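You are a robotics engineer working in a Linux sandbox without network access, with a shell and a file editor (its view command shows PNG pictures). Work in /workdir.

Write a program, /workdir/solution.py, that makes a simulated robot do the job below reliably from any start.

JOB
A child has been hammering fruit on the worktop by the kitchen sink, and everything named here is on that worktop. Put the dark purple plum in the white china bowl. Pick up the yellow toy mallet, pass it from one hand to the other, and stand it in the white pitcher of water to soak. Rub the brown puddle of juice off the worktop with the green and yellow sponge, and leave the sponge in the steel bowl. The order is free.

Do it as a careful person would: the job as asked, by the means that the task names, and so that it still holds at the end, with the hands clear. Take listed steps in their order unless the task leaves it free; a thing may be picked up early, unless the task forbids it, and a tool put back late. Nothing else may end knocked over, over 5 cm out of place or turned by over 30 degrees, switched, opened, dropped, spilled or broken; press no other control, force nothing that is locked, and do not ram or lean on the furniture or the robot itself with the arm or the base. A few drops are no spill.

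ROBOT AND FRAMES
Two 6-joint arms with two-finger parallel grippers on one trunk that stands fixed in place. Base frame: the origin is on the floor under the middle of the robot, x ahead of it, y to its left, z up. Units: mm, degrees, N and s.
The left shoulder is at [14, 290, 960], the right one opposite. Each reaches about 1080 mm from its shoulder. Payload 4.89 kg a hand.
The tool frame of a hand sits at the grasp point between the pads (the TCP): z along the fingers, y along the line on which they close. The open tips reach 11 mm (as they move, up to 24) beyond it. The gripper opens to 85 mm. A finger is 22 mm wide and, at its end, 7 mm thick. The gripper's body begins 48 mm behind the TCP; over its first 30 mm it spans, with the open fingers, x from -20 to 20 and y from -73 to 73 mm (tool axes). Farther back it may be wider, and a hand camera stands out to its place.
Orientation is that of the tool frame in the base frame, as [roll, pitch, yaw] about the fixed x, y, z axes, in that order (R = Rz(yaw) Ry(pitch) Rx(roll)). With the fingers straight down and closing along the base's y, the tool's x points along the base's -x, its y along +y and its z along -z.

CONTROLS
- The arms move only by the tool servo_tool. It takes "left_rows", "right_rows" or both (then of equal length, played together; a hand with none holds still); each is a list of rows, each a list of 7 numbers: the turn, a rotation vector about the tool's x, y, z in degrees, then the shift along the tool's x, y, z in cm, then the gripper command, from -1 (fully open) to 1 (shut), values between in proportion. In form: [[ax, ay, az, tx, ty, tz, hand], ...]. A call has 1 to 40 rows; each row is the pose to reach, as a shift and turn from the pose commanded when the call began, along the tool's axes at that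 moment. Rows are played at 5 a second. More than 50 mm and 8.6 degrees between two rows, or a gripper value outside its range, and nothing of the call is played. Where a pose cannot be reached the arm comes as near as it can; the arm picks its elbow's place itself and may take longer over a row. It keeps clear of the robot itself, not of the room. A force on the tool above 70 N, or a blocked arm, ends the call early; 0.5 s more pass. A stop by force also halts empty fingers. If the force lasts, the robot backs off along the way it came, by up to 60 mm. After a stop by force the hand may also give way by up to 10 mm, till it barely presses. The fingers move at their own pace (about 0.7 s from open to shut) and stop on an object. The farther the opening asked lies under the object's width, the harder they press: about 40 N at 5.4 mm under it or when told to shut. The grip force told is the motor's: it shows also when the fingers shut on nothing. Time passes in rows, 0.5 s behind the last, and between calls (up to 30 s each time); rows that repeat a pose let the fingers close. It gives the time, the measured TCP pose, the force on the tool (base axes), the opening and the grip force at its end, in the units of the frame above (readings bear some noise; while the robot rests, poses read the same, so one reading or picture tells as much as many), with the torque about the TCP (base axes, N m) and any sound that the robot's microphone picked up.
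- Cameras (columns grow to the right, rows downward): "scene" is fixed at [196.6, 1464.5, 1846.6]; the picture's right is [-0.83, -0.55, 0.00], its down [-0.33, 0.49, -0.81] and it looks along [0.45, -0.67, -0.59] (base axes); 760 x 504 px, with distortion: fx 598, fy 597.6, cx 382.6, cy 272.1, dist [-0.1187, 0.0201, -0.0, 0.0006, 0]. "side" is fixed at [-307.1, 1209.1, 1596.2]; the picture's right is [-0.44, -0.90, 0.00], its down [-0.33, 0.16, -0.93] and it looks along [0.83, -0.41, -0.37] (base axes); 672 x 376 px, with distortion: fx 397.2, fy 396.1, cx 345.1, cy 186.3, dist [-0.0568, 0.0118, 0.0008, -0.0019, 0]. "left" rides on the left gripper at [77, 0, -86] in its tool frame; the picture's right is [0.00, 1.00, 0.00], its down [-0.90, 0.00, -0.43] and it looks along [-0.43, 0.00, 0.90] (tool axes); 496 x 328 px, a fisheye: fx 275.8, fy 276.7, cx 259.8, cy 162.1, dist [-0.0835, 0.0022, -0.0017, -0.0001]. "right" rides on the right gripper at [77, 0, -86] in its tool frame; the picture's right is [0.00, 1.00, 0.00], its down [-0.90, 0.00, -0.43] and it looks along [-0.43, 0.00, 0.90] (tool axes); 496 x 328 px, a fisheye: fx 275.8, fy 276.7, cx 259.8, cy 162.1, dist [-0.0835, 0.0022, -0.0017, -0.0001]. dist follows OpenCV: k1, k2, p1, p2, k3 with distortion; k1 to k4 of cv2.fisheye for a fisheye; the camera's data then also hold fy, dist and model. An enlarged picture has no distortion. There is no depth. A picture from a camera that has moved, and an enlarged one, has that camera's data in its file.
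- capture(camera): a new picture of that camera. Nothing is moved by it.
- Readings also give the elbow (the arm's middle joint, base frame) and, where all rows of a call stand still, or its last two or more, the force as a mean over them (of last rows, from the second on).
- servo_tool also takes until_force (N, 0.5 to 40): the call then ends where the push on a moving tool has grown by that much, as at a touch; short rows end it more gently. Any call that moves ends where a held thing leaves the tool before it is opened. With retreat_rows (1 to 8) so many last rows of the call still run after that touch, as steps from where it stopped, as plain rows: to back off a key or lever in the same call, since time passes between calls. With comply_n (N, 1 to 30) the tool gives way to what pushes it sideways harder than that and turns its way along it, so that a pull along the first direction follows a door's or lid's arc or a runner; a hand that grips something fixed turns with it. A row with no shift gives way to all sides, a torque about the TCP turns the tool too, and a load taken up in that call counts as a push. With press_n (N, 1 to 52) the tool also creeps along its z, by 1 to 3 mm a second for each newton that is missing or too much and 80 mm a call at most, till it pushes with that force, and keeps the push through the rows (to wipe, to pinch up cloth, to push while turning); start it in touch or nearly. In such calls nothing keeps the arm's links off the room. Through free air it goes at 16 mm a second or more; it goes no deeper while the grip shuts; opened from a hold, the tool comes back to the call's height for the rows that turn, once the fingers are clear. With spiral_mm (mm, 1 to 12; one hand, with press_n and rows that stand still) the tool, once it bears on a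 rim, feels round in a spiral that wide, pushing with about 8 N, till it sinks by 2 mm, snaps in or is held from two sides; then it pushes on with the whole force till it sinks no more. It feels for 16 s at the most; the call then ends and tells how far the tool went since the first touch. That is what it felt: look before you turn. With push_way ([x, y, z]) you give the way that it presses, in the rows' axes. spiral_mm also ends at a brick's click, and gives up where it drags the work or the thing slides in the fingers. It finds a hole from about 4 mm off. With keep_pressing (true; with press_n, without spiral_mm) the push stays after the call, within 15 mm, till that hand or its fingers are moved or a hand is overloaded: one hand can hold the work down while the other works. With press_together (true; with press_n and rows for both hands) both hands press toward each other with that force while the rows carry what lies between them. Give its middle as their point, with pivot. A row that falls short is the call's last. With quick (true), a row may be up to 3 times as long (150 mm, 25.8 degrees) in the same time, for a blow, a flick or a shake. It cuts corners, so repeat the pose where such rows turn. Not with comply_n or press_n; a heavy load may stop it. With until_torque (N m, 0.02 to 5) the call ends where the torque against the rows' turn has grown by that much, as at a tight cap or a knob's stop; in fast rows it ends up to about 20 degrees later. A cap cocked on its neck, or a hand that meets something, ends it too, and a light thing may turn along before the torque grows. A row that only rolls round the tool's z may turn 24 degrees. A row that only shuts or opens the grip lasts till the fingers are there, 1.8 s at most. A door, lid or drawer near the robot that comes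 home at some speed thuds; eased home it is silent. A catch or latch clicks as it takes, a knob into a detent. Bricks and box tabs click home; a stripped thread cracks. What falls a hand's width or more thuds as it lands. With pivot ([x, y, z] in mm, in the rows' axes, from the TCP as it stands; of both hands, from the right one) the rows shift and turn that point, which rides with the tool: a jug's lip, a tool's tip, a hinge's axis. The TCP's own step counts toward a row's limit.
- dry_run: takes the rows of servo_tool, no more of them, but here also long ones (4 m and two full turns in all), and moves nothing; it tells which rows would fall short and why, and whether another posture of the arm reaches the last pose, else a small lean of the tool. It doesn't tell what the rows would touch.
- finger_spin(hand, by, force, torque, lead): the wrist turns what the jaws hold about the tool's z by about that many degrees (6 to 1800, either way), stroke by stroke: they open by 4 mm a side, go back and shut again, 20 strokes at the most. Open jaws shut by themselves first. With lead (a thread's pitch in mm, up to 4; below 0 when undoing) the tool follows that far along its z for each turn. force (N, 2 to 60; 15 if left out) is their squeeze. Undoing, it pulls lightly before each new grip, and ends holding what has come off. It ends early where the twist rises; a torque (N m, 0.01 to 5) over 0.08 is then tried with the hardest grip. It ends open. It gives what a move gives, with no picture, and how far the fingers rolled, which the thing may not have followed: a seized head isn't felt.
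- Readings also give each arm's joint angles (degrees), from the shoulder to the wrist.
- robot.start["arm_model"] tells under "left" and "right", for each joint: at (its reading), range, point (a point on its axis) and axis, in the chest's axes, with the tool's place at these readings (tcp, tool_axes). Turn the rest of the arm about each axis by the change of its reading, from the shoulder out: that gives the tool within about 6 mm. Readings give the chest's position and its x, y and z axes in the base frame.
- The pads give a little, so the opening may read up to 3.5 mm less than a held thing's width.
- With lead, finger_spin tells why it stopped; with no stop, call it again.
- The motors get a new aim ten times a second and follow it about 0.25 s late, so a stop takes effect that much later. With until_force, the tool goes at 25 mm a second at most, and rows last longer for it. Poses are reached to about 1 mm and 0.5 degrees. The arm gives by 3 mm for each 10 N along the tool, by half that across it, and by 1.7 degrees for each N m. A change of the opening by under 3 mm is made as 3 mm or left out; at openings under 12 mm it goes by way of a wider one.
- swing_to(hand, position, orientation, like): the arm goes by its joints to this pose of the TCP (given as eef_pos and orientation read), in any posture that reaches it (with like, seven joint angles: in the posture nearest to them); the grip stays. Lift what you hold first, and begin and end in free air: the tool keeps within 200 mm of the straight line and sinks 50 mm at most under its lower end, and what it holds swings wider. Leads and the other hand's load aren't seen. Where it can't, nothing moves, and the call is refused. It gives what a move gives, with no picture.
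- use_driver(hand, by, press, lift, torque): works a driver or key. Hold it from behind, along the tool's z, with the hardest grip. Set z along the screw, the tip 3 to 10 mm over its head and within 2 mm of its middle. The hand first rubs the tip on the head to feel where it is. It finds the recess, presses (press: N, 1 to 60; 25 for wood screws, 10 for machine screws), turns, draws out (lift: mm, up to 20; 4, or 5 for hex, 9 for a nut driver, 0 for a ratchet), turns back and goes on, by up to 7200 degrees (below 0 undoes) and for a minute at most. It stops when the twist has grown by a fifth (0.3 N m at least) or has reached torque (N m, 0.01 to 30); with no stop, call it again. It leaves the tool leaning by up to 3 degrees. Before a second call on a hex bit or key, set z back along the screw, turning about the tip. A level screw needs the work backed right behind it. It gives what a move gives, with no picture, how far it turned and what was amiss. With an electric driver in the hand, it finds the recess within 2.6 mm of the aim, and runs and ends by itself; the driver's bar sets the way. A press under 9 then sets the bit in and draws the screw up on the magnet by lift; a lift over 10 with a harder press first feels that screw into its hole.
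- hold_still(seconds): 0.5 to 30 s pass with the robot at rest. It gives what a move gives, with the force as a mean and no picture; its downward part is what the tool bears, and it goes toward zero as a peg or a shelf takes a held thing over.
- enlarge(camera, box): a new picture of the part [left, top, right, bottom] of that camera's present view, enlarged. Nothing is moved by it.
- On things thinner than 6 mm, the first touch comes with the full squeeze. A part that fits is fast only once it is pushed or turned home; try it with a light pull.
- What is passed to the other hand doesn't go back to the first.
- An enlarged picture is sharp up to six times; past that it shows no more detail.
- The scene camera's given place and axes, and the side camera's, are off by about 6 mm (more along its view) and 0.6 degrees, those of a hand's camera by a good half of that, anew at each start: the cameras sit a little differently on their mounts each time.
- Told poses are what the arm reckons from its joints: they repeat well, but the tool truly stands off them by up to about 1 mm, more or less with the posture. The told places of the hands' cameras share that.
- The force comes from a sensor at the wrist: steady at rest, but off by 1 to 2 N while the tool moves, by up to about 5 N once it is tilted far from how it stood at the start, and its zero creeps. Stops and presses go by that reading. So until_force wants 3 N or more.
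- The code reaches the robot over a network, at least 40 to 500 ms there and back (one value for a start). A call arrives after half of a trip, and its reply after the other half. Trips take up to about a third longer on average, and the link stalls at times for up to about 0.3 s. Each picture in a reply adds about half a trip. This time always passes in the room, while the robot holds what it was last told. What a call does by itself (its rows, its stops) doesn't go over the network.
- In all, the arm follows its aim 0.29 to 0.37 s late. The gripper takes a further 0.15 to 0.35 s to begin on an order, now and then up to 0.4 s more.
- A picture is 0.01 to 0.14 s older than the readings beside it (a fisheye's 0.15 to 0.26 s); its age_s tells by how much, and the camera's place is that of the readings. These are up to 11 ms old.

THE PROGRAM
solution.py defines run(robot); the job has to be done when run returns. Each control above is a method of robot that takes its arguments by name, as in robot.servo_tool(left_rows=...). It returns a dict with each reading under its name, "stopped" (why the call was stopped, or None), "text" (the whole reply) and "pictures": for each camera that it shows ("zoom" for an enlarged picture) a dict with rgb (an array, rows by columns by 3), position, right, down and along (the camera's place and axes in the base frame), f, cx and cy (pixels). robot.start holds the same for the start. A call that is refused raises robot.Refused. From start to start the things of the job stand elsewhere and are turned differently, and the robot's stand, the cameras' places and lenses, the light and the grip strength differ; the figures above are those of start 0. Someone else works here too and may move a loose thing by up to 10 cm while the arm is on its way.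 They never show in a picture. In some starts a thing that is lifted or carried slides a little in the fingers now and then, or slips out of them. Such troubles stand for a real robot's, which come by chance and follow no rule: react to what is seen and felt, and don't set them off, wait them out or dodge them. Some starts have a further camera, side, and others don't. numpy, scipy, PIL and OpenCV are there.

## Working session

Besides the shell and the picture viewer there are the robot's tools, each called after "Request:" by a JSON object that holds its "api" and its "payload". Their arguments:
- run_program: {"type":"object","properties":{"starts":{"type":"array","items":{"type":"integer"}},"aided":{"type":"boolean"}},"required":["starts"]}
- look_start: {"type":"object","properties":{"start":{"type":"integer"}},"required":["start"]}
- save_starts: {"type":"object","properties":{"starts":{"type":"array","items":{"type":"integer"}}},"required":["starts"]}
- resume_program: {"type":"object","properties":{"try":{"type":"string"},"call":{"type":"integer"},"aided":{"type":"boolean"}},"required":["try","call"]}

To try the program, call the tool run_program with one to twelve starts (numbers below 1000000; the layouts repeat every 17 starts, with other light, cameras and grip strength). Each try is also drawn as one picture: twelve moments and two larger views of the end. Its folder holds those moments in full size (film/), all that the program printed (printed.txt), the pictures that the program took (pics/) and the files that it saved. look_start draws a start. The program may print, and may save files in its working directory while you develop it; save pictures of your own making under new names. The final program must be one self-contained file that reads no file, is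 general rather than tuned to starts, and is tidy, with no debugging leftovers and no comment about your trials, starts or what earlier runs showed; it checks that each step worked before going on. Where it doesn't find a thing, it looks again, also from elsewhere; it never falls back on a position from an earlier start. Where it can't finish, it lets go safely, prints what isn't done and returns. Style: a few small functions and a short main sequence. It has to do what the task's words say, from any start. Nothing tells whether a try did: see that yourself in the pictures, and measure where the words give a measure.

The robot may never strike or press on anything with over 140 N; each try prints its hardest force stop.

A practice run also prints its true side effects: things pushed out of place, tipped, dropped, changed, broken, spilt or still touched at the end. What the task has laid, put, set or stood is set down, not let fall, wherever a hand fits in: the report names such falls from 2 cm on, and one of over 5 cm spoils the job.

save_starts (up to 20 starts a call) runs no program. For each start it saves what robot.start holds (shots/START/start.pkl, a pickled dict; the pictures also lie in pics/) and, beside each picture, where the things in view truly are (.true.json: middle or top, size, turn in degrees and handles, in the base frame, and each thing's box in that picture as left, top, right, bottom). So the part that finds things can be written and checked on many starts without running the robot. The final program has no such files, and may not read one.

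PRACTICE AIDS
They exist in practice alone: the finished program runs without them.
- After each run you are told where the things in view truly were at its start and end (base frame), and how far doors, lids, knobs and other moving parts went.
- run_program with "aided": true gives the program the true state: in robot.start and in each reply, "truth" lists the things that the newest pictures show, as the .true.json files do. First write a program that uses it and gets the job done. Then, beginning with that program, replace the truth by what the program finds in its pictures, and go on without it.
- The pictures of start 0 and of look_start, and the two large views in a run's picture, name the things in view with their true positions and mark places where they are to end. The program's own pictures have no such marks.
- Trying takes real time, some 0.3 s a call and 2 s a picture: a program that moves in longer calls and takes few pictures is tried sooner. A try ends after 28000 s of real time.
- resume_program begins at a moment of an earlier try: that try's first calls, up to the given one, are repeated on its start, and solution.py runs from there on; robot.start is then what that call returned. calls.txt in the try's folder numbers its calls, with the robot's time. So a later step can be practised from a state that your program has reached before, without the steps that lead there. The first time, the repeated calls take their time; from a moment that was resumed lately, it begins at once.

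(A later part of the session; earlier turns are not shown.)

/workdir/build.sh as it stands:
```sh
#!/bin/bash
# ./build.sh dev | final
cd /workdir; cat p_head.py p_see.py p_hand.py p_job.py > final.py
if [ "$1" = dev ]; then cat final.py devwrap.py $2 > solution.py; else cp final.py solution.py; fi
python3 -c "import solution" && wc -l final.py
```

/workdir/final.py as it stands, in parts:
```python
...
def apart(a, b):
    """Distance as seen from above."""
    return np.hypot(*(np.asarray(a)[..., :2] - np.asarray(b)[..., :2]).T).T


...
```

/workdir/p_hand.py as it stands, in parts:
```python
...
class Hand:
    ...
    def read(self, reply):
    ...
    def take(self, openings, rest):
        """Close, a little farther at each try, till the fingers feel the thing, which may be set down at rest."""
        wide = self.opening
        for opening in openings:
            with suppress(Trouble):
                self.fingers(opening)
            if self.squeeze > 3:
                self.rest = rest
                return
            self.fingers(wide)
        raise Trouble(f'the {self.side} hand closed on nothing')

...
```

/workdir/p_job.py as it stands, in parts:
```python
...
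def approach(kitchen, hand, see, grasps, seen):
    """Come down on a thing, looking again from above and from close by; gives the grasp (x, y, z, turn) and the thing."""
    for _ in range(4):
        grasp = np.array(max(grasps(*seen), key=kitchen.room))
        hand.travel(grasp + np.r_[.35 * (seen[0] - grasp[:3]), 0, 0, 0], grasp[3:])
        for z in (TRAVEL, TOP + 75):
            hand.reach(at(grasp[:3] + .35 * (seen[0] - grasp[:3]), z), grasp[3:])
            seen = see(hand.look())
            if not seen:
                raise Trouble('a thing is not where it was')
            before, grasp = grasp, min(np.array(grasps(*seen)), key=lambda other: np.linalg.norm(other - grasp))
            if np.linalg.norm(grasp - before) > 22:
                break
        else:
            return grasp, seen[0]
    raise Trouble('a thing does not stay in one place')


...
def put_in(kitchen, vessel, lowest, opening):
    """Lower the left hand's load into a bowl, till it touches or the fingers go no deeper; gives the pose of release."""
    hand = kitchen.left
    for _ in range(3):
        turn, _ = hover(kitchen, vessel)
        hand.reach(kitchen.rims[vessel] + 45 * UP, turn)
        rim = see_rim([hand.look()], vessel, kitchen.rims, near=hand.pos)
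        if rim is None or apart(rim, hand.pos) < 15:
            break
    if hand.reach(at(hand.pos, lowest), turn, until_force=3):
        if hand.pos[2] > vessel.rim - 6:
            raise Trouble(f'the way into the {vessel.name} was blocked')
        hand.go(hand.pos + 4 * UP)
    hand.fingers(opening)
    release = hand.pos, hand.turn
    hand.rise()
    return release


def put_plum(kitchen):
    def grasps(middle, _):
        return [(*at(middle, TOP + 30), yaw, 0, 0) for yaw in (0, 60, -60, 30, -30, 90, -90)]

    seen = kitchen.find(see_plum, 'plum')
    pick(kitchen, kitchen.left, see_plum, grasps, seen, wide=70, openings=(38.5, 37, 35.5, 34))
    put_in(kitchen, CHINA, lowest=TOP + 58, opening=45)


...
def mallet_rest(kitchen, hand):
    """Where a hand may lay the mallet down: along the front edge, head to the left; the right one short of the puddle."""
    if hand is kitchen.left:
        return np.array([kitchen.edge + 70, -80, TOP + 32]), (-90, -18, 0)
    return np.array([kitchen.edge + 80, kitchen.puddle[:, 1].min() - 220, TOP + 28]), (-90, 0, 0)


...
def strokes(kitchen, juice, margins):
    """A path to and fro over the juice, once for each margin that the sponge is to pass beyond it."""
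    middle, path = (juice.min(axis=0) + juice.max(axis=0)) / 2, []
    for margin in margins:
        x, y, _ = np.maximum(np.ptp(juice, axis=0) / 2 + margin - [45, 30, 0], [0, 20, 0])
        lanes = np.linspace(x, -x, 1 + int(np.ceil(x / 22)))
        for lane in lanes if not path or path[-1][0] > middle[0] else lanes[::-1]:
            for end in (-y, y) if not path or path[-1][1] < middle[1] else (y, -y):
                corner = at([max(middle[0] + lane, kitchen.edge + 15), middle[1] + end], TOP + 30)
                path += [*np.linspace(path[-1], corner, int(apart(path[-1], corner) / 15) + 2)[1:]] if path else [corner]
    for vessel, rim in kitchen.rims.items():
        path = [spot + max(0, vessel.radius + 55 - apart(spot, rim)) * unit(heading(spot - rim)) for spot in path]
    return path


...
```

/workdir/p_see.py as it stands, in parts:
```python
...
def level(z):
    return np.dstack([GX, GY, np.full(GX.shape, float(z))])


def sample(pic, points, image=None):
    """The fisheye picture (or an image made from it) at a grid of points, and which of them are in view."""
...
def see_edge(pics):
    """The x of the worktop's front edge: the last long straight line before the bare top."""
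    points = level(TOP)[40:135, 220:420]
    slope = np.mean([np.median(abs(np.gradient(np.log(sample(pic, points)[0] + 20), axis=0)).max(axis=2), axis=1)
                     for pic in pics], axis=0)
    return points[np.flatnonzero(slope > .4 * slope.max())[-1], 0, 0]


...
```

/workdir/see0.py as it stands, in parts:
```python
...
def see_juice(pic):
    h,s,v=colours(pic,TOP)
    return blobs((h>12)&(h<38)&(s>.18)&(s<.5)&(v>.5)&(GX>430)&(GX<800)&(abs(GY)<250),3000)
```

```bash
cd /workdir && for d in runs/014_* runs/015_* runs/016_*; do s=${d##*start}; echo -n "$d L$((s%17)): "; grep -A8 -m1 'until_force=4' $d/log.txt | grep -E '^#[0-9]+ [0-9.]+ L' | sed -n 2,6p | awk '{for(i=1;i<=NF;i++) if($i=="gap") printf "%s/%s ", $(i+1), $(i+3)}'; echo; done; ls /workdir; for d in runs/01[7-9]_* runs/02* runs/03*; do echo $d; done | wc -l
```

```text
runs/014_start34 L0: 39.5/7.1 39.5/6.7 39.5/6.5 39.5/6.8 
runs/014_start35 L1: 40.8/5.8 40.8/5.4 40.8/5.2 40.8/4.8 
runs/014_start38 L4: 39.6/2.3 39.6/1.4 38.9/0.8 38.9/1.3 
runs/014_start40 L6: 38.8/1.3 37.2/7.6 37.2/7.1 37.2/7.5 37.2/8.0 
runs/014_start42 L8: 41.2/4.6 41.2/4.0 41.2/4.2 41.2/4.9 
runs/014_start44 L10: 40.5/3.9 40.5/4.0 40.5/4.1 40.5/4.1 
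runs/014_start48 L14: 40.8/6.3 40.8/6.5 40.8/6.2 40.8/6.1 
runs/014_start50 L16: 40.5/3.9 39.9/3.6 39.9/3.7 39.9/3.8 
runs/015_start53 L2: 39.9/5.9 39.9/5.6 39.9/5.8 39.9/6.0 
runs/015_start54 L3: 38.4/2.8 38.4/2.2 38.4/2.3 38.4/3.3 
runs/015_start56 L5: 40.3/6.9 40.3/7.3 40.0/6.8 40.0/6.8 
runs/015_start57 L6: 38.4/2.4 38.0/2.3 38.0/2.9 38.0/2.2 
runs/015_start58 L7: 40.0/6.9 40.0/7.1 40.0/7.1 40.0/6.0 
runs/015_start60 L9: 40.0/7.0 40.0/6.2 40.0/6.4 40.0/6.3 
runs/015_start62 L11: 39.7/5.6 39.7/5.4 39.7/5.0 39.7/5.3 
runs/015_start63 L12: 38.8/3.1 38.8/3.1 38.8/2.8 38.8/3.3 
runs/015_start64 L13: 40.0/7.7 40.0/7.7 40.0/7.6 40.0/7.9 
runs/015_start65 L14: 40.3/7.0 40.3/6.5 40.3/7.4 40.3/6.9 
runs/015_start66 L15: 40.0/7.2 40.0/6.9 40.0/7.2 40.0/7.1 
runs/015_start67 L16: 39.6/9.6 39.6/9.6 39.6/9.9 39.6/9.2 
runs/016_start68 L0: 40.4/4.3 40.4/4.4 40.4/4.2 40.4/4.3 
runs/016_start69 L1: 40.7/6.1 40.7/5.1 40.7/5.4 40.7/4.5 
runs/016_start71 L3: 39.2/1.7 70.0/0.1 38.5/3.4 38.5/3.3 38.5/3.5 
runs/016_start72 L4: 38.8/1.6 70.7/0.1 38.1/3.5 38.1/3.0 38.1/3.8 
runs/016_start74 L6: 40.9/4.4 40.9/4.1 40.9/3.7 40.9/4.2 
runs/016_start75 L7: 40.7/4.5 40.7/5.2 40.7/4.3 40.7/4.2 
runs/016_start76 L8: 40.8/6.2 40.8/5.4 40.8/5.8 40.8/5.2 
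runs/016_start77 L9: 40.7/3.9 40.7/4.2 40.7/4.1 40.7/3.7 
runs/016_start78 L10: 40.0/4.0 40.0/3.9 40.0/4.3 40.0/4.2 
runs/016_start80 L12: 39.5/2.2 70.0/0.1 37.4/0.1 70.3/0.1 36.4/1.6 
runs/016_start82 L14: 40.8/4.8 40.8/4.9 40.8/5.0 40.8/4.7 
runs/016_start84 L16: 40.7/3.6 40.7/3.7 40.7/3.0 40.7/2.6 
base0.py
build.sh
col.py
devwrap.py
ds.py
exp1.py
exp2.py
final.py
geo.py
lay.py
main1.py
main2.py
mont.py
motion0.py
ov.py
p_hand.py
p_head.py
p_job.py
p_see.py
pics
pv.py
runs
see0.py
shots
sm.py
solution.py
start0
t1.py
t10.py
t11.py
t12.py
t13.py
t14.py
t15.py
t16.py
t17.py
t18.py
t19.py
t2.py
t20.py
t3.py
t4.py
t5.py
t6.py
t7.py
t7a.py
t8.py
t9.py
tab.py
v
v3_final.py
14
```

```bash
cd /workdir && cat solution.py | tail -40; cat runs/030_start80/printed.txt | cut -c1-200 | head -60
```

```text
def run(robot):
    def go(o, *ps, a=0):
        r = robot.servo_tool(left_rows=[[0,0,a*(i+1)/len(ps),*p,1-o/42.5] for i,p in enumerate(ps)])
        return f"{r['left_finger_gap']}/{r['left_gripper_force']}{' STOP' if r['stopped'] else ''}"
    Z=(0,0,0)
    for a,ask in ((28,40.4),(-28,39)):
        go(56,Z,Z); go(56,Z,Z,Z,a=a); out=[]; y=0
        for k,off in enumerate((-.2,.2,-.1,.1,0)*4):
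            go(56,*[(0,off-y,0)]*2); y=off
            out+=[go(ask,Z,Z,Z)]; go(56,Z)
        print(ask,*out)
40.4 41.6/2.3 40.9/0.1 STOP 40.9/0.2 40.9/0.1 40.9/0.2 40.9/0.0 40.9/0.2 40.9/0.0 40.9/0.1 40.9/0.1 40.9/0.1 40.9/0.1 39.9/0.6 39.9/0.0 39.9/0.0 39.9/0.3 39.9/0.1 39.9/0.2 39.9/0.1 39.9/0.0
39 39.9/1.6 39.2/4.2 39.9/1.3 39.9/0.8 39.5/1.4 39.5/1.0 39.5/0.7 39.5/0.1 39.5/0.1 39.5/0.1 39.5/0.5 39.5/0.1 39.5/0.1 39.5/0.0 39.5/0.0 39.5/0.4 39.5/0.3 39.5/0.1 39.5/0.1 39.5/0.0
```

```bash
cd /workdir && grep -n "openings=" v3_final.py; grep -n -A12 "def take" v3_final.py; for i in 17 18 19 20 21 22 23 24 25 26 27 28 29; do echo "== $i"; cat runs/0${i}_*/printed.txt | cut -c1-400 | head -12; done
```

```text
468:    pick(kitchen, kitchen.left, see_plum, grasps, kitchen.find(see_plum, 'plum'), wide=70, openings=(37, 34))
491:    pick(kitchen, hand, see_mallet, grasps, seen, wide=60, openings=(14,))
516:    return pick(kitchen, hand, see_sponge, grasps, seen, wide=78, openings=(46, 22))
297:    def take(self, openings, rest):
298-        """Close, one opening after the other, till the fingers feel the thing, which may be set down at rest."""
299-        wide = self.opening
300-        for opening in openings:
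301-            self.fingers(opening)
302-            if self.squeeze > 2:
303-                self.rest = rest
304-                return
305-        self.fingers(wide)
306-        raise Trouble(f'the {self.side} hand closed on nothing')
307-
308-    def set_down(self, pos, turn):
309-        """Carry the load to pos, lower it till it touches, let go and rise; gives the pose of the release."""
== 17
70.0 0.1 [{'name': 'plum', 'centre': [558.0, 291.0, 840.0], 'size': [42.0, 42.0, 39.0], 'yaw': 31.0, 'tilt': 0, 'foot_top_z': [820.0, 859.0]}]
== 18
70.3 0.0 [{'name': 'plum', 'centre': [558.0, 291.0, 840.0], 'size': [42.0, 42.0, 39.0], 'yaw': 32.0, 'tilt': 0, 'foot_top_z': [820.0, 859.0]}]
== 19
51.5 t 20.9 51.1 0.1 [0.8, 0.0, -0.6] 
48.3 t 22.3 48.3 0.0 [0.7, 0.2, -0.7] 
45.1 t 24.4 45.1 0.1 [0.8, 0.1, -0.6] 
41.9 t 25.8 42.3 0.1 [0.7, 0.0, -0.6] 
38.7 t 27.2 39.5 3.5 [0.5, 0.2, 0.0] 
50.5 t 29.1 51.1 0.0 [0.8, 0.2, -0.6] 
47.3 t 30.5 47.2 0.1 [0.7, 0.4, -0.6] 
44.1 t 31.9 44.1 0.1 [0.7, 0.5, -0.6] 
40.9 t 33.4 41.3 0.2 [0.8, 0.4, -0.6] 
37.7 t 35.5 38.5 0.2 [0.8, 0.7, -0.2] stopped in row 3 (left hand): the held thing left the tool; 
52.5 t 37.3 52.5 0.2 [1.0, 0.7, -0.3] 
49.3 t 38.7 49.3 0.0 [1.0, 0.7, -0.1] 
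== 20
41.5 41.3 0.2 41.3 0.5 
40.8 41.3 0.1 41.3 0.0 
40.1 40.9 0.4 40.9 0.3 
39.4 40.2 2.1 40.2 1.6 
40.8 40.9 0.0 40.9 0.5 
39.4 40.2 1.0 40.2 1.3 
38.7 38.8 0.1 38.5 0.1 the held thing left the tool; 
40.1 40.2 0.1 40.2 0.1 
38.7 38.5 0.0 38.5 0.1 
38.2 38.5 0.0 38.5 0.1 
40.1 40.2 0.0 40.2 0.1 
== 21
yaw 160.3 [([558.0, 290.0, 840.0], [42.0, 42.0, 39.0], 30.0, 0)]
   40.1 40.2 3.8 
   38.7 40.2 4.4 
   37.7 42.0 1.3 the held thing left the tool; 
   38.7 38.8 0.0 
yaw -180.0 [([559.0, 292.0, 840.0], [42.0, 42.0, 39.0], 29.0, 0)]
   40.1 39.9 0.0 
   39.4 39.9 0.0 
   38.7 38.8 0.0 
   37.7 38.1 0.5 
   38.7 39.2 0.0 
   36.5 37.1 1.7 
== 22
40.1: 41.6/2.7 STOP | 38.7: 40.9/5.3 STOP | 37.7: 40.1/4.3 | 36.7: 39.1/7.7 | 38.7: 40.5/4.1 |
yaw -143.9
40.1: 40.9/0.2 | 38.7: 40.1/2.5 | 37.7: 39.5/3.8 | 36.7: 39.1/6.0 | 38.7: 39.5/3.6 | 35.5: 38.8/9.1 | 38.7: 40.1/2.7 |
== 23
40.1: 41.6/2.6 | 38.7: 40.8/5.4 | 37.7: 40.4/8.1 | 36.7: 40.0/9.8 | 38.7: 41.2/4.4 |
yaw 156.3
40.1: 40.4/0.0 | 38.7: 39.2/1.3 | 37.7: 39.2/1.9 | 36.7: 38.4/3.9 | 38.7: 39.6/1.3 | 35.5: 38.0/6.5 | 38.7: 39.6/1.1 |
== 24
37: 38.8/6.2 |
[560.7, 231.2, 850.8] 38.5 5.5 None
38.7: 39.2/2.0 | 37.7: 38.1/5.7 | 37: 38.1/5.9 | 38.7: 39.5/0.6 | 37.7: 38.8/2.6 | 37: 38.1/6.0 | 38.5: 39.2/1.8 | 37: 38.5/4.2 | 37: 38.5/3.9 | 36: 38.1/5.8 |
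== 25
-0.3 39.2/5.4 38.5/10.5
0.2 39.2/2.1 37.4/10.7
-0.2 38.8/1.5 37.1/0.2 STOP
== 26
-0.3 38.1/0.1/-0.2 STOP 35.7/4.5/0.3
== 27
-0.3 38.8/6.3/-1.3 [[559.0, 287.0, 855.0]] [559.8, 287.1, 865.5]
0.2 38.8/4.5/-0.5 [[557.0, 292.0, 855.0]] [560.4, 292.1, 864.3]
-0.2 38.1/3.5/-0.8 [[559.0, 288.0, 855.0]] [560.1, 288.0, 864.8]
0.1 37.4/5.6/-1.2 [[558.0, 291.0, 854.0]] [559.9, 291.1, 865.0]
-0.1 38.1/2.7/-0.9 [[558.0, 289.0, 856.0]] [560.5, 288.9, 865.5]
0.3 38.1/3.1/0.1 [[558.0, 293.0, 854.0]] [560.2, 292.9, 865.4]
0 46.5/0.1/-0.5 STOP [[559.0, 290.0, 840.0]] [560.5, 289.9, 864.8]
== 28
38.8/6.2
39.2/2.5 37.4/9.9 | 38.8/0.8 36.8/0.0 STOP |
== 29
39.5/1.1 STOP |
```

```bash
cd /workdir && python3 - <<'E'
import re
s=open('p_job.py').read()
s=s.replace("openings=(38.5, 37, 35.5, 34)","openings=(37, 34.5)")
open('p_job.py','w').write(s)
s=open('p_hand.py').read()
s=s.replace("if self.squeeze > 3:","if self.squeeze > 2:")
open('p_hand.py','w').write(s)
E
./build.sh final && cmp final.py solution.py && cp final.py v5_final.py && awk 'length>120{print FILENAME": "FNR": "length}' solution.py; python3 -m pyflakes solution.py 2>&1 | head
```

```text
721 final.py
solution.py: 416: 122
solution.py: 459: 121
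solution.py: 492: 122
solution.py: 555: 121
python3.13: No module named pyflakes
```

```bash
cd /workdir && python3 - <<'E'
s=open('p_job.py').read()
def rep(a,b):
    global s
    assert s.count(a)==1,a
    s=s.replace(a,b)
rep('"""Come down on a thing, looking again from above and from close by; gives the grasp (x, y, z, turn) and the thing."""',
    '"""Come down on a thing, looking from above and from close by; gives the grasp (x, y, z, turn) and its middle."""')
rep('"""Lower the left hand\'s load into a bowl, till it touches or the fingers go no deeper; gives the pose of release."""',
    '"""Lower the left hand\'s load into a bowl, till it touches or the hand fits no deeper; gives the release pose."""')
rep('"""Where a hand may lay the mallet down: along the front edge, head to the left; the right one short of the puddle."""',
    '"""Where a hand may lay the mallet down: along the front edge, head to the left (right hand: off the puddle)."""')
rep("""                path += [*np.linspace(path[-1], corner, int(apart(path[-1], corner) / 15) + 2)[1:]] if path else [corner]
""","""                last = path[-1] if path else corner
                path += list(np.linspace(last, corner, int(apart(last, corner) / 15) + 2)[1:])
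""")
open('p_job.py','w').write(s)
E
./build.sh final && cp final.py v5_final.py && awk 'length>120{print FILENAME": "FNR": "length}' solution.py; python3 -c "
import solution as s, numpy as np
class K: edge=480; rims={}
j=np.array([[490,-40,820],[618,112,820.]])
p=s.strokes(K,j,(8,24)); print(len(p),p[:3],p[-1])"
```

```text
722 final.py
67 [array([581., -18., 850.]), array([581. ,  -4.5, 850. ]), array([581.,   9., 850.])] [597. -34. 850.]
```

Request:
{"api": "run_program", "payload": {"starts": [85,86,87,88,89,90,91,92,93,94,95,97]}}

```text
start 85: the program ran to its end; ended at 298 s after 133 calls; force stops 0; side effects: none; picture: runs/031_start85/film.png
truly, at the start (base frame, mm): plum middle [555.0, 375.0, 840.0], turned -40.0 degrees; sugar bowl middle [665.0, 170.0, 863.0], turned 96.0 degrees; toy mallet middle [585.0, -138.0, 832.0], turned -117.0 degrees; white pitcher middle [855.0, -20.0, 905.0], turned 107.0 degrees; appliance stand middle [820.0, 1135.0, 1087.0], turned -90.0 degrees; sponge middle [808.0, -215.0, 836.0]; steel bowl middle [941.0, 200.0, 856.0], turned 89.0 degrees
truly, at the end (base frame, mm): plum middle [663.0, 168.0, 844.0], turned -70.0 degrees; sugar bowl middle [665.0, 170.0, 863.0], turned 95.0 degrees; toy mallet middle [795.0, 42.0, 1020.0], turned 79.0 degrees; white pitcher middle [855.0, -21.0, 905.0], turned 107.0 degrees; appliance stand middle [820.0, 1135.0, 1087.0], turned -90.0 degrees; sponge middle [944.0, 199.0, 858.0]; steel bowl middle [941.0, 200.0, 856.0], turned 89.0 degrees
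truly, parts that move: sink cupboard right door turns from 0 (shut) to 100 (open) degrees: 0 at the start, 0 to 0 on the way, 0 at the end; tap spout turns from 0 (shut) to 60 (open) degrees: 0 at the start, 0 to 0 on the way, 0 at the end; dishwasher program dial turns from 0 (shut) to 240 (open) degrees: 0 at the start, 0 to 0 on the way, 0 at the end; hob left ring key slides from 0 (shut) to 2 (open) mm: -0 at the start, -0 to -0 on the way, -0 at the end; hob left minus key slides from 0 (shut) to 2 (open) mm: -0 at the start, -0 to -0 on the way, -0 at the end; hob left plus key slides from 0 (shut) to 2 (open) mm: -0 at the start, -0 to -0 on the way, -0 at the end; dishwasher door turns from 0 (shut) to 88 (open) degrees: -0 at the start, -0 to -0 on the way, -0 at the end; tap lever turns from 0 (shut) to 40 (open) degrees: 0 at the start, 0 to 0 on the way, 0 at the end

start 86: the program ran to its end; ended at 270 s after 132 calls; force stops 0; side effects: none; picture: runs/031_start86/film.png
truly, at the start (base frame, mm): plum middle [546.0, 145.0, 840.0], turned 101.0 degrees; sugar bowl middle [668.0, 176.0, 863.0], turned -93.0 degrees; toy mallet middle [597.0, -211.0, 832.0], turned -12.0 degrees; white pitcher middle [831.0, -16.0, 905.0], turned -57.0 degrees; appliance stand middle [820.0, 1135.0, 1087.0], turned -90.0 degrees; sponge middle [909.0, -192.0, 836.0]; steel bowl middle [934.0, 198.0, 856.0], turned 172.0 degrees
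truly, at the end (base frame, mm): plum middle [667.0, 175.0, 844.0], turned 75.0 degrees; sugar bowl middle [668.0, 176.0, 863.0], turned -93.0 degrees; toy mallet middle [788.0, 6.0, 1021.0], turned 93.0 degrees; white pitcher middle [831.0, -17.0, 905.0], turned -57.0 degrees; appliance stand middle [820.0, 1135.0, 1087.0], turned -90.0 degrees; sponge middle [936.0, 197.0, 858.0]; steel bowl middle [934.0, 198.0, 856.0], turned 172.0 degrees
truly, parts that move: dishwasher program dial turns from 0 (shut) to 240 (open) degrees: 0 at the start, 0 to 0 on the way, 0 at the end; hob left ring key slides from 0 (shut) to 2 (open) mm: -0 at the start, -0 to -0 on the way, -0 at the end; hob left minus key slides from 0 (shut) to 2 (open) mm: -0 at the start, -0 to -0 on the way, -0 at the end; hob left plus key slides from 0 (shut) to 2 (open) mm: -0 at the start, -0 to -0 on the way, -0 at the end; dishwasher door turns from 0 (shut) to 88 (open) degrees: -0 at the start, -0 to -0 on the way, -0 at the end; tap lever turns from 0 (shut) to 40 (open) degrees: 0 at the start, 0 to 0 on the way, 0 at the end; tap spout turns from 0 (shut) to 60 (open) degrees: 0 at the start, 0 to 0 on the way, 0 at the end; dishwasher power button slides from 0 (shut) to 2 (open) mm: -0 at the start, -0 to -0 on the way, -0 at the end

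start 87: the program ran to its end; ended at 254 s after 120 calls; force stops 0; side effects: none; picture: runs/031_start87/film.png
truly, at the start (base frame, mm): plum middle [537.0, 299.0, 840.0], turned -157.0 degrees; sugar bowl middle [681.0, 192.0, 863.0], turned 0.0 degrees; toy mallet middle [644.0, -266.0, 832.0], turned 5.0 degrees; white pitcher middle [828.0, -22.0, 905.0], turned 1.0 degrees; appliance stand middle [820.0, 1135.0, 1087.0], turned -90.0 degrees; sponge middle [943.0, -193.0, 836.0]; steel bowl middle [890.0, 180.0, 856.0], turned -90.0 degrees
truly, at the end (base frame, mm): plum middle [682.0, 192.0, 844.0], turned -175.0 degrees; sugar bowl middle [681.0, 192.0, 863.0], turned 0.0 degrees; toy mallet middle [795.0, 19.0, 1020.0], turned 80.0 degrees; white pitcher middle [828.0, -22.0, 905.0], turned 1.0 degrees; appliance stand middle [820.0, 1135.0, 1087.0], turned -90.0 degrees; sponge middle [891.0, 180.0, 858.0]; steel bowl middle [890.0, 180.0, 856.0], turned -90.0 degrees
truly, parts that move: dishwasher program dial turns from 0 (shut) to 240 (open) degrees: 0 at the start, 0 to 0 on the way, 0 at the end; sink cupboard right door turns from 0 (shut) to 100 (open) degrees: 0 at the start, 0 to 0 on the way, 0 at the end; hob left ring key slides from 0 (shut) to 2 (open) mm: -0 at the start, -0 to -0 on the way, -0 at the end; dishwasher start button slides from 0 (shut) to 2 (open) mm: -0 at the start, -0 to -0 on the way, -0 at the end; hob left minus key slides from 0 (shut) to 2 (open) mm: -0 at the start, -0 to -0 on the way, -0 at the end; hob left plus key slides from 0 (shut) to 2 (open) mm: -0 at the start, -0 to -0 on the way, -0 at the end; dishwasher door turns from 0 (shut) to 88 (open) degrees: -0 at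 the start, -0 to -0 on the way, -0 at the end; tap lever turns from 0 (shut) to 40 (open) degrees: 0 at the start, 0 to 0 on the way, 0 at the end

start 88: the program ran to its end; ended at 263 s after 118 calls; force stops 0; side effects: none; picture: runs/031_start88/film.png
truly, at the start (base frame, mm): plum middle [518.0, 167.0, 840.0], turned -139.0 degrees; sugar bowl middle [698.0, 11.0, 863.0], turned 102.0 degrees; toy mallet middle [609.0, -220.0, 832.0], turned -62.0 degrees; white pitcher middle [891.0, -54.0, 905.0], turned -15.0 degrees; appliance stand middle [820.0, 1085.0, 1087.0], turned -90.0 degrees; sponge middle [931.0, -235.0, 836.0]; steel bowl middle [923.0, 133.0, 856.0], turned 16.0 degrees
truly, at the end (base frame, mm): plum middle [694.0, 19.0, 843.0], turned 177.0 degrees; sugar bowl middle [698.0, 11.0, 863.0], turned 101.0 degrees; toy mallet middle [854.0, -21.0, 1020.0], turned 147.0 degrees; white pitcher middle [892.0, -54.0, 905.0], turned -15.0 degrees; appliance stand middle [820.0, 1085.0, 1087.0], turned -90.0 degrees; sponge middle [925.0, 130.0, 858.0]; steel bowl middle [923.0, 133.0, 856.0], turned 16.0 degrees
truly, parts that move: dishwasher program dial turns from 0 (shut) to 240 (open) degrees: 0 at the start, 0 to 0 on the way, 0 at the end; hob left ring key slides from 0 (shut) to 2 (open) mm: -0 at the start, -0 to -0 on the way, -0 at the end; hob left minus key slides from 0 (shut) to 2 (open) mm: -0 at the start, -0 to -0 on the way, -0 at the end; hob left plus key slides from 0 (shut) to 2 (open) mm: -0 at the start, -0 to -0 on the way, -0 at the end; dishwasher door turns from 0 (shut) to 88 (open) degrees: -0 at the start, -0 to -0 on the way, -0 at the end; tap lever turns from 0 (shut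) to 40 (open) degrees: 0 at the start, 0 to 0 on the way, 0 at the end; tap spout turns from 0 (shut) to 60 (open) degrees: 0 at the start, 0 to 0 on the way, 0 at the end

start 89: the program ran to its end; ended at 331 s after 133 calls; force stops 0; side effects: none; picture: runs/031_start89/film.png
truly, at the start (base frame, mm): plum middle [678.0, 18.0, 840.0], turned 4.0 degrees; sugar bowl middle [680.0, 150.0, 863.0], turned -102.0 degrees; toy mallet middle [594.0, -89.0, 832.0], turned -88.0 degrees; white pitcher middle [857.0, -27.0, 905.0], turned 62.0 degrees; appliance stand middle [820.0, 1135.0, 1087.0], turned -90.0 degrees; sponge middle [906.0, -190.0, 836.0]; steel bowl middle [849.0, 195.0, 856.0], turned -177.0 degrees
truly, at the end (base frame, mm): plum middle [691.0, 158.0, 844.0], turned -69.0 degrees; sugar bowl middle [680.0, 150.0, 863.0], turned -102.0 degrees; toy mallet middle [806.0, 28.0, 1020.0], turned 154.0 degrees; white pitcher middle [857.0, -27.0, 905.0], turned 62.0 degrees; appliance stand middle [820.0, 1135.0, 1087.0], turned -90.0 degrees; sponge middle [852.0, 194.0, 859.0]; steel bowl middle [849.0, 195.0, 856.0], turned -177.0 degrees
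truly, parts that move: dishwasher program dial turns from 0 (shut) to 240 (open) degrees: 0 at the start, 0 to 0 on the way, 0 at the end; hob left ring key slides from 0 (shut) to 2 (open) mm: -0 at the start, -0 to -0 on the way, -0 at the end; hob left minus key slides from 0 (shut) to 2 (open) mm: -0 at the start, -0 to -0 on the way, -0 at the end; hob left plus key slides from 0 (shut) to 2 (open) mm: -0 at the start, -0 to -0 on the way, -0 at the end; dishwasher door turns from 0 (shut) to 88 (open) degrees: -0 at the start, -0 to -0 on the way, -0 at the end; tap spout turns from 0 (shut) to 60 (open) degrees: 0 at the start, 0 to 0 on the way, 0 at the end; tap lever turns from 0 (shut) to 40 (open) degrees: 0 at the start, 0 to 0 on the way, 0 at the end; dishwasher power button slides from 0 (shut) to 2 (open) mm: -0 at the start, -0 to -0 on the way, -0 at the end

start 90: the program ran to its end; ended at 248 s after 115 calls; force stops 0; side effects: none; picture: runs/031_start90/film.png
truly, at the start (base frame, mm): plum middle [598.0, 283.0, 840.0], turned 108.0 degrees; sugar bowl middle [691.0, 143.0, 863.0], turned 65.0 degrees; toy mallet middle [646.0, -297.0, 832.0], turned 22.0 degrees; white pitcher middle [906.0, -78.0, 905.0], turned -121.0 degrees; appliance stand middle [870.0, 1085.0, 1087.0], turned -90.0 degrees; sponge middle [945.0, -243.0, 836.0]; steel bowl middle [981.0, 144.0, 856.0], turned 77.0 degrees
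truly, at the end (base frame, mm): plum middle [696.0, 161.0, 843.0], turned 89.0 degrees; sugar bowl middle [693.0, 149.0, 863.0], turned 63.0 degrees; toy mallet middle [850.0, -45.0, 1020.0], turned -169.0 degrees; white pitcher middle [907.0, -78.0, 905.0], turned -121.0 degrees; appliance stand middle [870.0, 1085.0, 1087.0], turned -90.0 degrees; sponge middle [990.0, 141.0, 858.0]; steel bowl middle [981.0, 144.0, 856.0], turned 77.0 degrees
truly, parts that move: dishwasher program dial turns from 0 (shut) to 240 (open) degrees: 0 at the start, 0 to 0 on the way, 0 at the end; sink cupboard right door turns from 0 (shut) to 100 (open) degrees: 0 at the start, 0 to 0 on the way, 0 at the end; hob left ring key slides from 0 (shut) to 2 (open) mm: -0 at the start, -0 to -0 on the way, -0 at the end; hob left minus key slides from 0 (shut) to 2 (open) mm: -0 at the start, -0 to -0 on the way, -0 at the end; hob left plus key slides from 0 (shut) to 2 (open) mm: -0 at the start, -0 to -0 on the way, -0 at the end; dishwasher door turns from 0 (shut) to 88 (open) degrees: -0 at the start, -0 to -0 on the way, -0 at the end; tap lever turns from 0 (shut) to 40 (open) degrees: 0 at the start, 0 to 0 on the way, 0 at the end; tap spout turns from 0 (shut) to 60 (open) degrees: 0 at the start, 0 to 0 on the way, 0 at the end

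start 91: the program ran to its end; ended at 255 s after 115 calls; force stops 0; side effects: none; picture: runs/031_start91/film.png
truly, at the start (base frame, mm): plum middle [647.0, -10.0, 840.0], turned 112.0 degrees; sugar bowl middle [682.0, 123.0, 863.0], turned -95.0 degrees; toy mallet middle [585.0, -218.0, 832.0], turned 78.0 degrees; white pitcher middle [931.0, -75.0, 905.0], turned 88.0 degrees; appliance stand middle [820.0, 1085.0, 1087.0], turned -90.0 degrees; sponge middle [914.0, -213.0, 836.0]; steel bowl middle [890.0, 130.0, 856.0], turned -90.0 degrees
truly, at the end (base frame, mm): plum middle [683.0, 126.0, 844.0], turned 21.0 degrees; sugar bowl middle [682.0, 123.0, 863.0], turned -96.0 degrees; toy mallet middle [880.0, -8.0, 1020.0], turned 103.0 degrees; white pitcher middle [931.0, -75.0, 905.0], turned 88.0 degrees; appliance stand middle [820.0, 1085.0, 1087.0], turned -90.0 degrees; sponge middle [892.0, 131.0, 858.0]; steel bowl middle [890.0, 130.0, 856.0], turned -90.0 degrees
truly, parts that move: dishwasher program dial turns from 0 (shut) to 240 (open) degrees: 0 at the start, 0 to 0 on the way, 0 at the end; hob left ring key slides from 0 (shut) to 2 (open) mm: -0 at the start, -0 to -0 on the way, -0 at the end; hob left minus key slides from 0 (shut) to 2 (open) mm: -0 at the start, -0 to -0 on the way, -0 at the end; dishwasher door turns from 0 (shut) to 88 (open) degrees: -0 at the start, -0 to -0 on the way, -0 at the end; tap lever turns from 0 (shut) to 40 (open) degrees: 0 at the start, 0 to 0 on the way, 0 at the end; tap spout turns from 0 (shut) to 60 (open) degrees: 0 at the start, 0 to 0 on the way, 0 at the end; dishwasher power button slides from 0 (shut) to 2 (open) mm: -0 at the start, -0 to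 -0 on the way, -0 at the end

start 92: the program ran to its end; ended at 291 s after 135 calls; force stops 0; side effects: none; picture: runs/031_start92/film.png
truly, at the start (base frame, mm): plum middle [518.0, 482.0, 840.0], turned -35.0 degrees; sugar bowl middle [649.0, 244.0, 863.0], turned 159.0 degrees; toy mallet middle [596.0, -102.0, 832.0], turned -98.0 degrees; white pitcher middle [842.0, 9.0, 905.0], turned -25.0 degrees; appliance stand middle [820.0, 1185.0, 1087.0], turned -90.0 degrees; sponge middle [914.0, -162.0, 836.0]; steel bowl middle [890.0, 230.0, 856.0], turned -90.0 degrees
truly, at the end (base frame, mm): plum middle [653.0, 252.0, 844.0], turned -55.0 degrees; sugar bowl middle [654.0, 251.0, 863.0], turned 158.0 degrees; toy mallet middle [803.0, 34.0, 1020.0], turned 82.0 degrees; white pitcher middle [842.0, 9.0, 905.0], turned -25.0 degrees; appliance stand middle [820.0, 1185.0, 1087.0], turned -90.0 degrees; sponge middle [891.0, 230.0, 858.0]; steel bowl middle [890.0, 230.0, 856.0], turned -90.0 degrees
truly, parts that move: dishwasher program dial turns from 0 (shut) to 240 (open) degrees: 0 at the start, 0 to 0 on the way, 0 at the end; sink cupboard right door turns from 0 (shut) to 100 (open) degrees: 0 at the start, 0 to 0 on the way, 0 at the end; hob left ring key slides from 0 (shut) to 2 (open) mm: -0 at the start, -0 to -0 on the way, -0 at the end; hob left minus key slides from 0 (shut) to 2 (open) mm: -0 at the start, -0 to -0 on the way, -0 at the end; hob left plus key slides from 0 (shut) to 2 (open) mm: -0 at the start, -0 to -0 on the way, -0 at the end; dishwasher door turns from 0 (shut) to 88 (open) degrees: -0 at the start, -0 to -0 on the way, -0 at the end; tap lever turns from 0 (shut)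 to 40 (open) degrees: 0 at the start, 0 to 0 on the way, 0 at the end; tap spout turns from 0 (shut) to 60 (open) degrees: 0 at the start, 0 to 0 on the way, 0 at the end

start 93: the program ran to its end; ended at 235 s after 114 calls; force stops 0; side effects: none; picture: runs/031_start93/film.png
truly, at the start (base frame, mm): plum middle [506.0, 281.0, 840.0], turned 154.0 degrees; sugar bowl middle [675.0, 187.0, 863.0], turned 96.0 degrees; toy mallet middle [556.0, -228.0, 832.0], turned -29.0 degrees; white pitcher middle [734.0, -25.0, 905.0], turned 162.0 degrees; appliance stand middle [820.0, 1135.0, 1087.0], turned -90.0 degrees; sponge middle [845.0, -179.0, 836.0]; steel bowl middle [867.0, 195.0, 856.0], turned 175.0 degrees
truly, at the end (base frame, mm): plum middle [676.0, 188.0, 844.0], turned 134.0 degrees; sugar bowl middle [675.0, 187.0, 863.0], turned 96.0 degrees; toy mallet middle [658.0, 25.0, 1019.0], turned 143.0 degrees; white pitcher middle [734.0, -25.0, 905.0], turned 162.0 degrees; appliance stand middle [820.0, 1135.0, 1087.0], turned -90.0 degrees; sponge middle [870.0, 194.0, 858.0]; steel bowl middle [867.0, 195.0, 856.0], turned 175.0 degrees
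truly, parts that move: dishwasher program dial turns from 0 (shut) to 240 (open) degrees: 0 at the start, 0 to 0 on the way, 0 at the end; dishwasher power button slides from 0 (shut) to 2 (open) mm: -0 at the start, -0 to -0 on the way, -0 at the end; sink cupboard right door turns from 0 (shut) to 100 (open) degrees: 0 at the start, 0 to 0 on the way, 0 at the end; hob left ring key slides from 0 (shut) to 2 (open) mm: -0 at the start, -0 to -0 on the way, -0 at the end; hob left minus key slides from 0 (shut) to 2 (open) mm: -0 at the start, -0 to -0 on the way, -0 at the end; hob left plus key slides from 0 (shut) to 2 (open) mm: -0 at the start, -0 to -0 on the way, -0 at the end; dishwasher door turns from 0 (shut) to 88 (open) degrees: -0 at the start, -0 to -0 on the way, -0 at the end; tap spout turns from 0 (shut) to 60 (open) degrees: 0 at the start, 0 to 0 on the way, 0 at the end

start 94: the program ran to its end; ended at 286 s after 113 calls; force stops 0; side effects: none; picture: runs/031_start94/film.png
truly, at the start (base frame, mm): plum middle [472.0, 462.0, 840.0], turned -68.0 degrees; sugar bowl middle [654.0, 195.0, 863.0], turned -39.0 degrees; toy mallet middle [602.0, -219.0, 832.0], turned -1.0 degrees; white pitcher middle [832.0, -20.0, 905.0], turned 83.0 degrees; appliance stand middle [770.0, 1185.0, 1087.0], turned -90.0 degrees; sponge middle [825.0, -165.0, 836.0]; steel bowl middle [842.0, 254.0, 856.0], turned 91.0 degrees
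truly, at the end (base frame, mm): plum middle [655.0, 194.0, 844.0], turned -87.0 degrees; sugar bowl middle [654.0, 195.0, 863.0], turned -39.0 degrees; toy mallet middle [779.0, 42.0, 1021.0], turned 87.0 degrees; white pitcher middle [832.0, -20.0, 905.0], turned 83.0 degrees; appliance stand middle [770.0, 1185.0, 1087.0], turned -90.0 degrees; sponge middle [845.0, 253.0, 858.0]; steel bowl middle [842.0, 254.0, 856.0], turned 91.0 degrees
truly, parts that move: dishwasher program dial turns from 0 (shut) to 240 (open) degrees: 0 at the start, 0 to 0 on the way, 0 at the end; sink cupboard right door turns from 0 (shut) to 100 (open) degrees: 0 at the start, 0 to 0 on the way, 0 at the end; hob left ring key slides from 0 (shut) to 2 (open) mm: -0 at the start, -0 to -0 on the way, -0 at the end; hob left minus key slides from 0 (shut) to 2 (open) mm: -0 at the start, -0 to -0 on the way, -0 at the end; hob left plus key slides from 0 (shut) to 2 (open) mm: -0 at the start, -0 to -0 on the way, -0 at the end; dishwasher door turns from 0 (shut) to 88 (open) degrees: -0 at the start, -0 to -0 on the way, -0 at the end; tap lever turns from 0 (shut) to 40 (open) degrees: 0 at the start, 0 to 0 on the way, 0 at the end; tap spout turns from 0 (shut) to 60 (open) degrees: 0 at the start, 0 to 0 on the way, 0 at the end

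start 95: the program ran to its end; ended at 327 s after 133 calls; force stops 0; side effects: none; picture: runs/031_start95/film.png
truly, at the start (base frame, mm): plum middle [556.0, 370.0, 840.0], turned -65.0 degrees; sugar bowl middle [680.0, 200.0, 863.0], turned -102.0 degrees; toy mallet middle [562.0, -183.0, 832.0], turned 18.0 degrees; white pitcher middle [861.0, 45.0, 905.0], turned -5.0 degrees; appliance stand middle [820.0, 1185.0, 1087.0], turned -90.0 degrees; sponge middle [800.0, -98.0, 836.0]; steel bowl middle [890.0, 230.0, 856.0], turned -90.0 degrees
truly, at the end (base frame, mm): plum middle [679.0, 200.0, 844.0], turned -82.0 degrees; sugar bowl middle [680.0, 200.0, 863.0], turned -102.0 degrees; toy mallet middle [819.0, 71.0, 1020.0], turned 163.0 degrees; white pitcher middle [861.0, 45.0, 905.0], turned -5.0 degrees; appliance stand middle [820.0, 1185.0, 1087.0], turned -90.0 degrees; sponge middle [892.0, 228.0, 858.0]; steel bowl middle [890.0, 230.0, 856.0], turned -90.0 degrees
truly, parts that move: dishwasher program dial turns from 0 (shut) to 240 (open) degrees: 0 at the start, 0 to 0 on the way, 0 at the end; sink cupboard right door turns from 0 (shut) to 100 (open) degrees: 0 at the start, 0 to 0 on the way, 0 at the end; hob left ring key slides from 0 (shut) to 2 (open) mm: -0 at the start, -0 to -0 on the way, -0 at the end; dishwasher start button slides from 0 (shut) to 2 (open) mm: -0 at the start, -0 to -0 on the way, -0 at the end; hob left minus key slides from 0 (shut) to 2 (open) mm: -0 at the start, -0 to -0 on the way, -0 at the end; hob left plus key slides from 0 (shut) to 2 (open) mm: -0 at the start, -0 to -0 on the way, -0 at the end; dishwasher door turns from 0 (shut) to 88 (open) degrees: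 -0 at the start, -0 to -0 on the way, -0 at the end; tap lever turns from 0 (shut) to 40 (open) degrees: 0 at the start, 0 to 0 on the way, 0 at the end

start 97: the program ran to its end; ended at 259 s after 116 calls; force stops 0; side effects: none; picture: runs/031_start97/film.png
truly, at the start (base frame, mm): plum middle [558.0, 290.0, 840.0], turned 30.0 degrees; sugar bowl middle [681.0, 197.0, 863.0], turned 158.0 degrees; toy mallet middle [590.0, -177.0, 832.0], turned -56.0 degrees; white pitcher middle [842.0, -12.0, 905.0], turned -99.0 degrees; appliance stand middle [820.0, 1135.0, 1087.0], turned -90.0 degrees; sponge middle [909.0, -177.0, 836.0]; steel bowl middle [890.0, 180.0, 856.0], turned -90.0 degrees
truly, at the end (base frame, mm): plum middle [675.0, 208.0, 844.0], turned 23.0 degrees; sugar bowl middle [682.0, 197.0, 863.0], turned 160.0 degrees; toy mallet middle [788.0, 9.0, 1020.0], turned 68.0 degrees; white pitcher middle [842.0, -12.0, 905.0], turned -99.0 degrees; appliance stand middle [820.0, 1135.0, 1087.0], turned -90.0 degrees; sponge middle [891.0, 182.0, 858.0]; steel bowl middle [890.0, 180.0, 856.0], turned -90.0 degrees
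truly, parts that move: dishwasher program dial turns from 0 (shut) to 240 (open) degrees: 0 at the start, 0 to 0 on the way, 0 at the end; sink cupboard right door turns from 0 (shut) to 100 (open) degrees: 0 at the start, 0 to 0 on the way, 0 at the end; hob left ring key slides from 0 (shut) to 2 (open) mm: -0 at the start, -0 to -0 on the way, -0 at the end; hob left minus key slides from 0 (shut) to 2 (open) mm: -0 at the start, -0 to -0 on the way, -0 at the end; hob left plus key slides from 0 (shut) to 2 (open) mm: -0 at the start, -0 to -0 on the way, -0 at the end; dishwasher door turns from 0 (shut) to 88 (open) degrees: -0 at the start, -0 to -0 on the way, -0 at the end; tap lever turns from 0 (shut) to 40 (open) degrees: 0 at the start, 0 to 0 on the way, 0 at the end; tap spout turns from 0 (shut) to 60 (open) degrees: 0 at the start, 0 to 0 on the way, 0 at the end
```

```bash
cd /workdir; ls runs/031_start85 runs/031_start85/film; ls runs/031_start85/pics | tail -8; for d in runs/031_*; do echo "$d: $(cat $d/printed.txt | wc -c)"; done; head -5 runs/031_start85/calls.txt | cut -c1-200
```

```text
runs/031_start85:
calls.txt
film
film.png
pics
printed.txt
solution.py

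runs/031_start85/film:
00_0s.png
01_20s.png
02_39s.png
03_62s.png
04_88s.png
05_105s.png
06_126s.png
07_149s.png
08_181s.png
09_216s.png
10_261s.png
11_298s.png
150_right.json
150_right.png
157_right.json
157_right.png
164_left.json
164_left.png
165_right.json
165_right.png
runs/031_start85: 0
runs/031_start86: 0
runs/031_start87: 0
runs/031_start88: 0
runs/031_start89: 0
runs/031_start90: 0
runs/031_start91: 0
runs/031_start92: 0
runs/031_start93: 0
runs/031_start94: 0
runs/031_start95: 0
runs/031_start97: 0
1 2.0 s servo_tool
2 4.2 s servo_tool
3 4.2 s capture
4 4.4 s capture
5 8.3 s servo_tool
```

View /workdir/runs/031_start85/film.png

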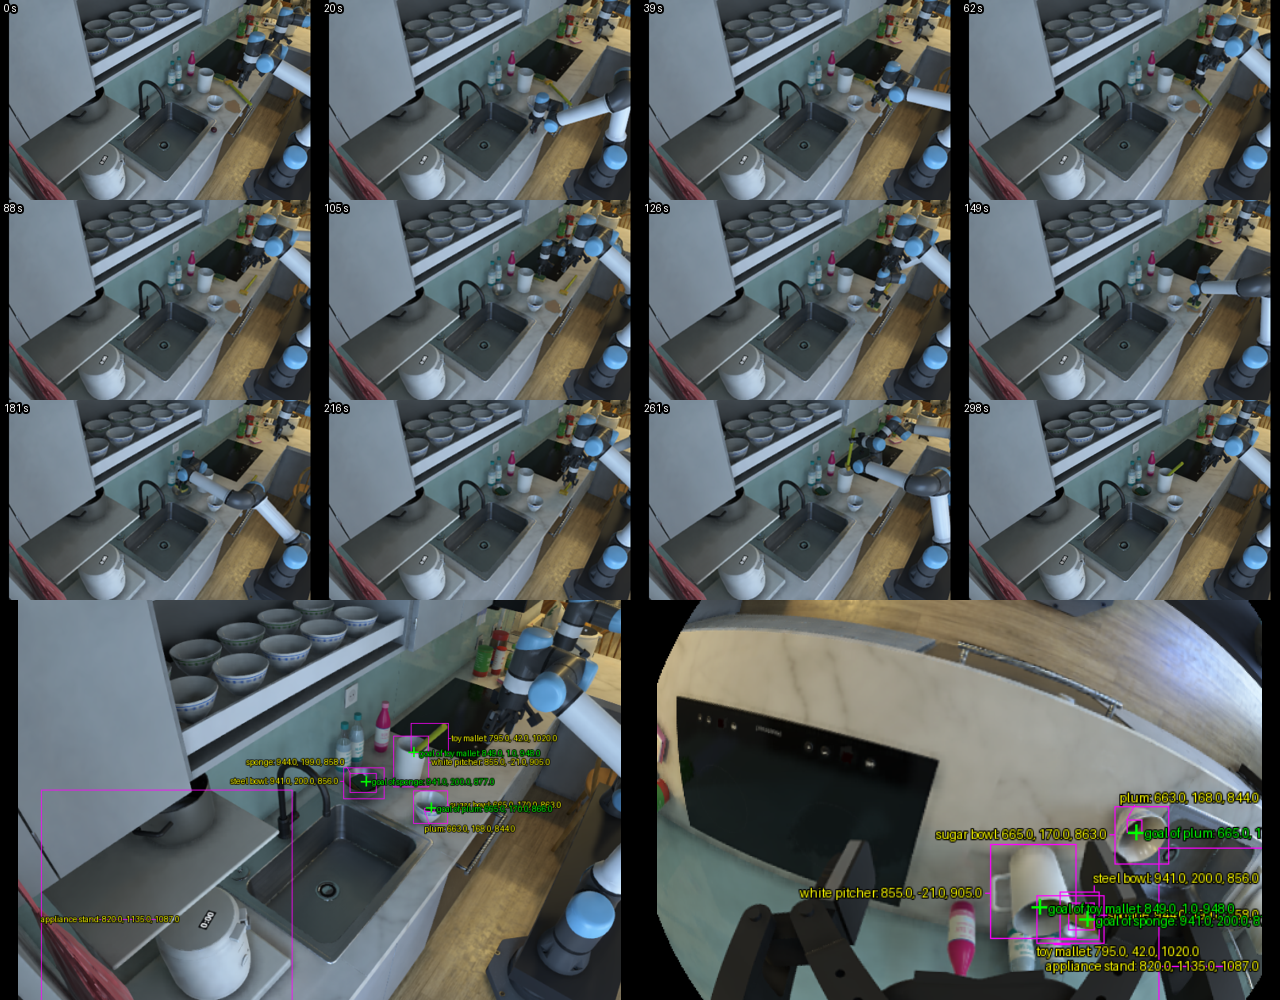

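```bash
cd /workdir && cat > chk.py <<'E'
"""before/after montage of the puddle area from a run's own left-hand pictures; plus trouble hints from calls.txt"""
import sys, glob, json, os, numpy as np, cv2
from PIL import Image
import v5_final as S
def load(p):
    j=json.load(open(p[:-4]+'.json')); j={k:(np.array(v) if isinstance(v,list) else v) for k,v in j.items()}
    j['rgb']=np.array(Image.open(p).convert('RGB')); j.setdefault('f',j.get('fx')); return j
tiles=[]
for d in sorted(glob.glob(f'runs/{sys.argv[1]}_*'),key=lambda d:int(d.split('start')[1])):
    ps=sorted(glob.glob(d+'/pics/*_left.png')); 
    cands=[p for p in ps if load(p)['position'][2]>1350 and load(p)['position'][1]>200]
    a,b=load(cands[0]),load(cands[-1])
    ed=S.see_edge([a]); zone=(S.GX>ed)&(S.GX<ed+450)&(abs(S.GY)<350)
    pud=S.see_juice(a,zone,5000)[0]; m=pud.mean(0)
    x,y=np.meshgrid(m[0]+np.arange(130,-130,-1.3),m[1]+np.arange(130,-130,-1.3),indexing='ij')
    pts=np.dstack([x,y,0*x+820])
    ims=[S.sample(p,pts)[0] for p in (a,b)]
    g=200/np.percentile(ims[1].mean(2),80)
    t=np.uint8(np.clip(np.hstack(ims)*g,0,255)).copy()
    cv2.putText(t,d.split('start')[1],(4,16),0,.55,(255,0,0),2); tiles.append(t)
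    z=(S.GX>ed+6)&(S.apart(S.level(820),m)<130)
    print(d,'puddle',len(pud)*4,'left at end',[len(s)*4 for s in S.see_juice(b,z,16)],'printed',open(d+'/printed.txt').read().strip()[:200])
while len(tiles)%3: tiles.append(0*tiles[0])
Image.fromarray(np.vstack([np.hstack(tiles[i:i+3]) for i in range(0,len(tiles),3)])).save('v/a.png')
E
python3 chk.py 031
```

```text
runs/031_start85 puddle 13816 left at end [] printed 
runs/031_start86 puddle 13788 left at end [108] printed 
runs/031_start87 puddle 14112 left at end [] printed 
runs/031_start88 puddle 14292 left at end [] printed 
runs/031_start89 puddle 13796 left at end [] printed 
runs/031_start90 puddle 13900 left at end [] printed 
runs/031_start91 puddle 13860 left at end [] printed 
runs/031_start92 puddle 13636 left at end [92, 16] printed 
runs/031_start93 puddle 13792 left at end [] printed 
runs/031_start94 puddle 13928 left at end [] printed 
runs/031_start95 puddle 13900 left at end [] printed 
runs/031_start97 puddle 14048 left at end [] printed 
```

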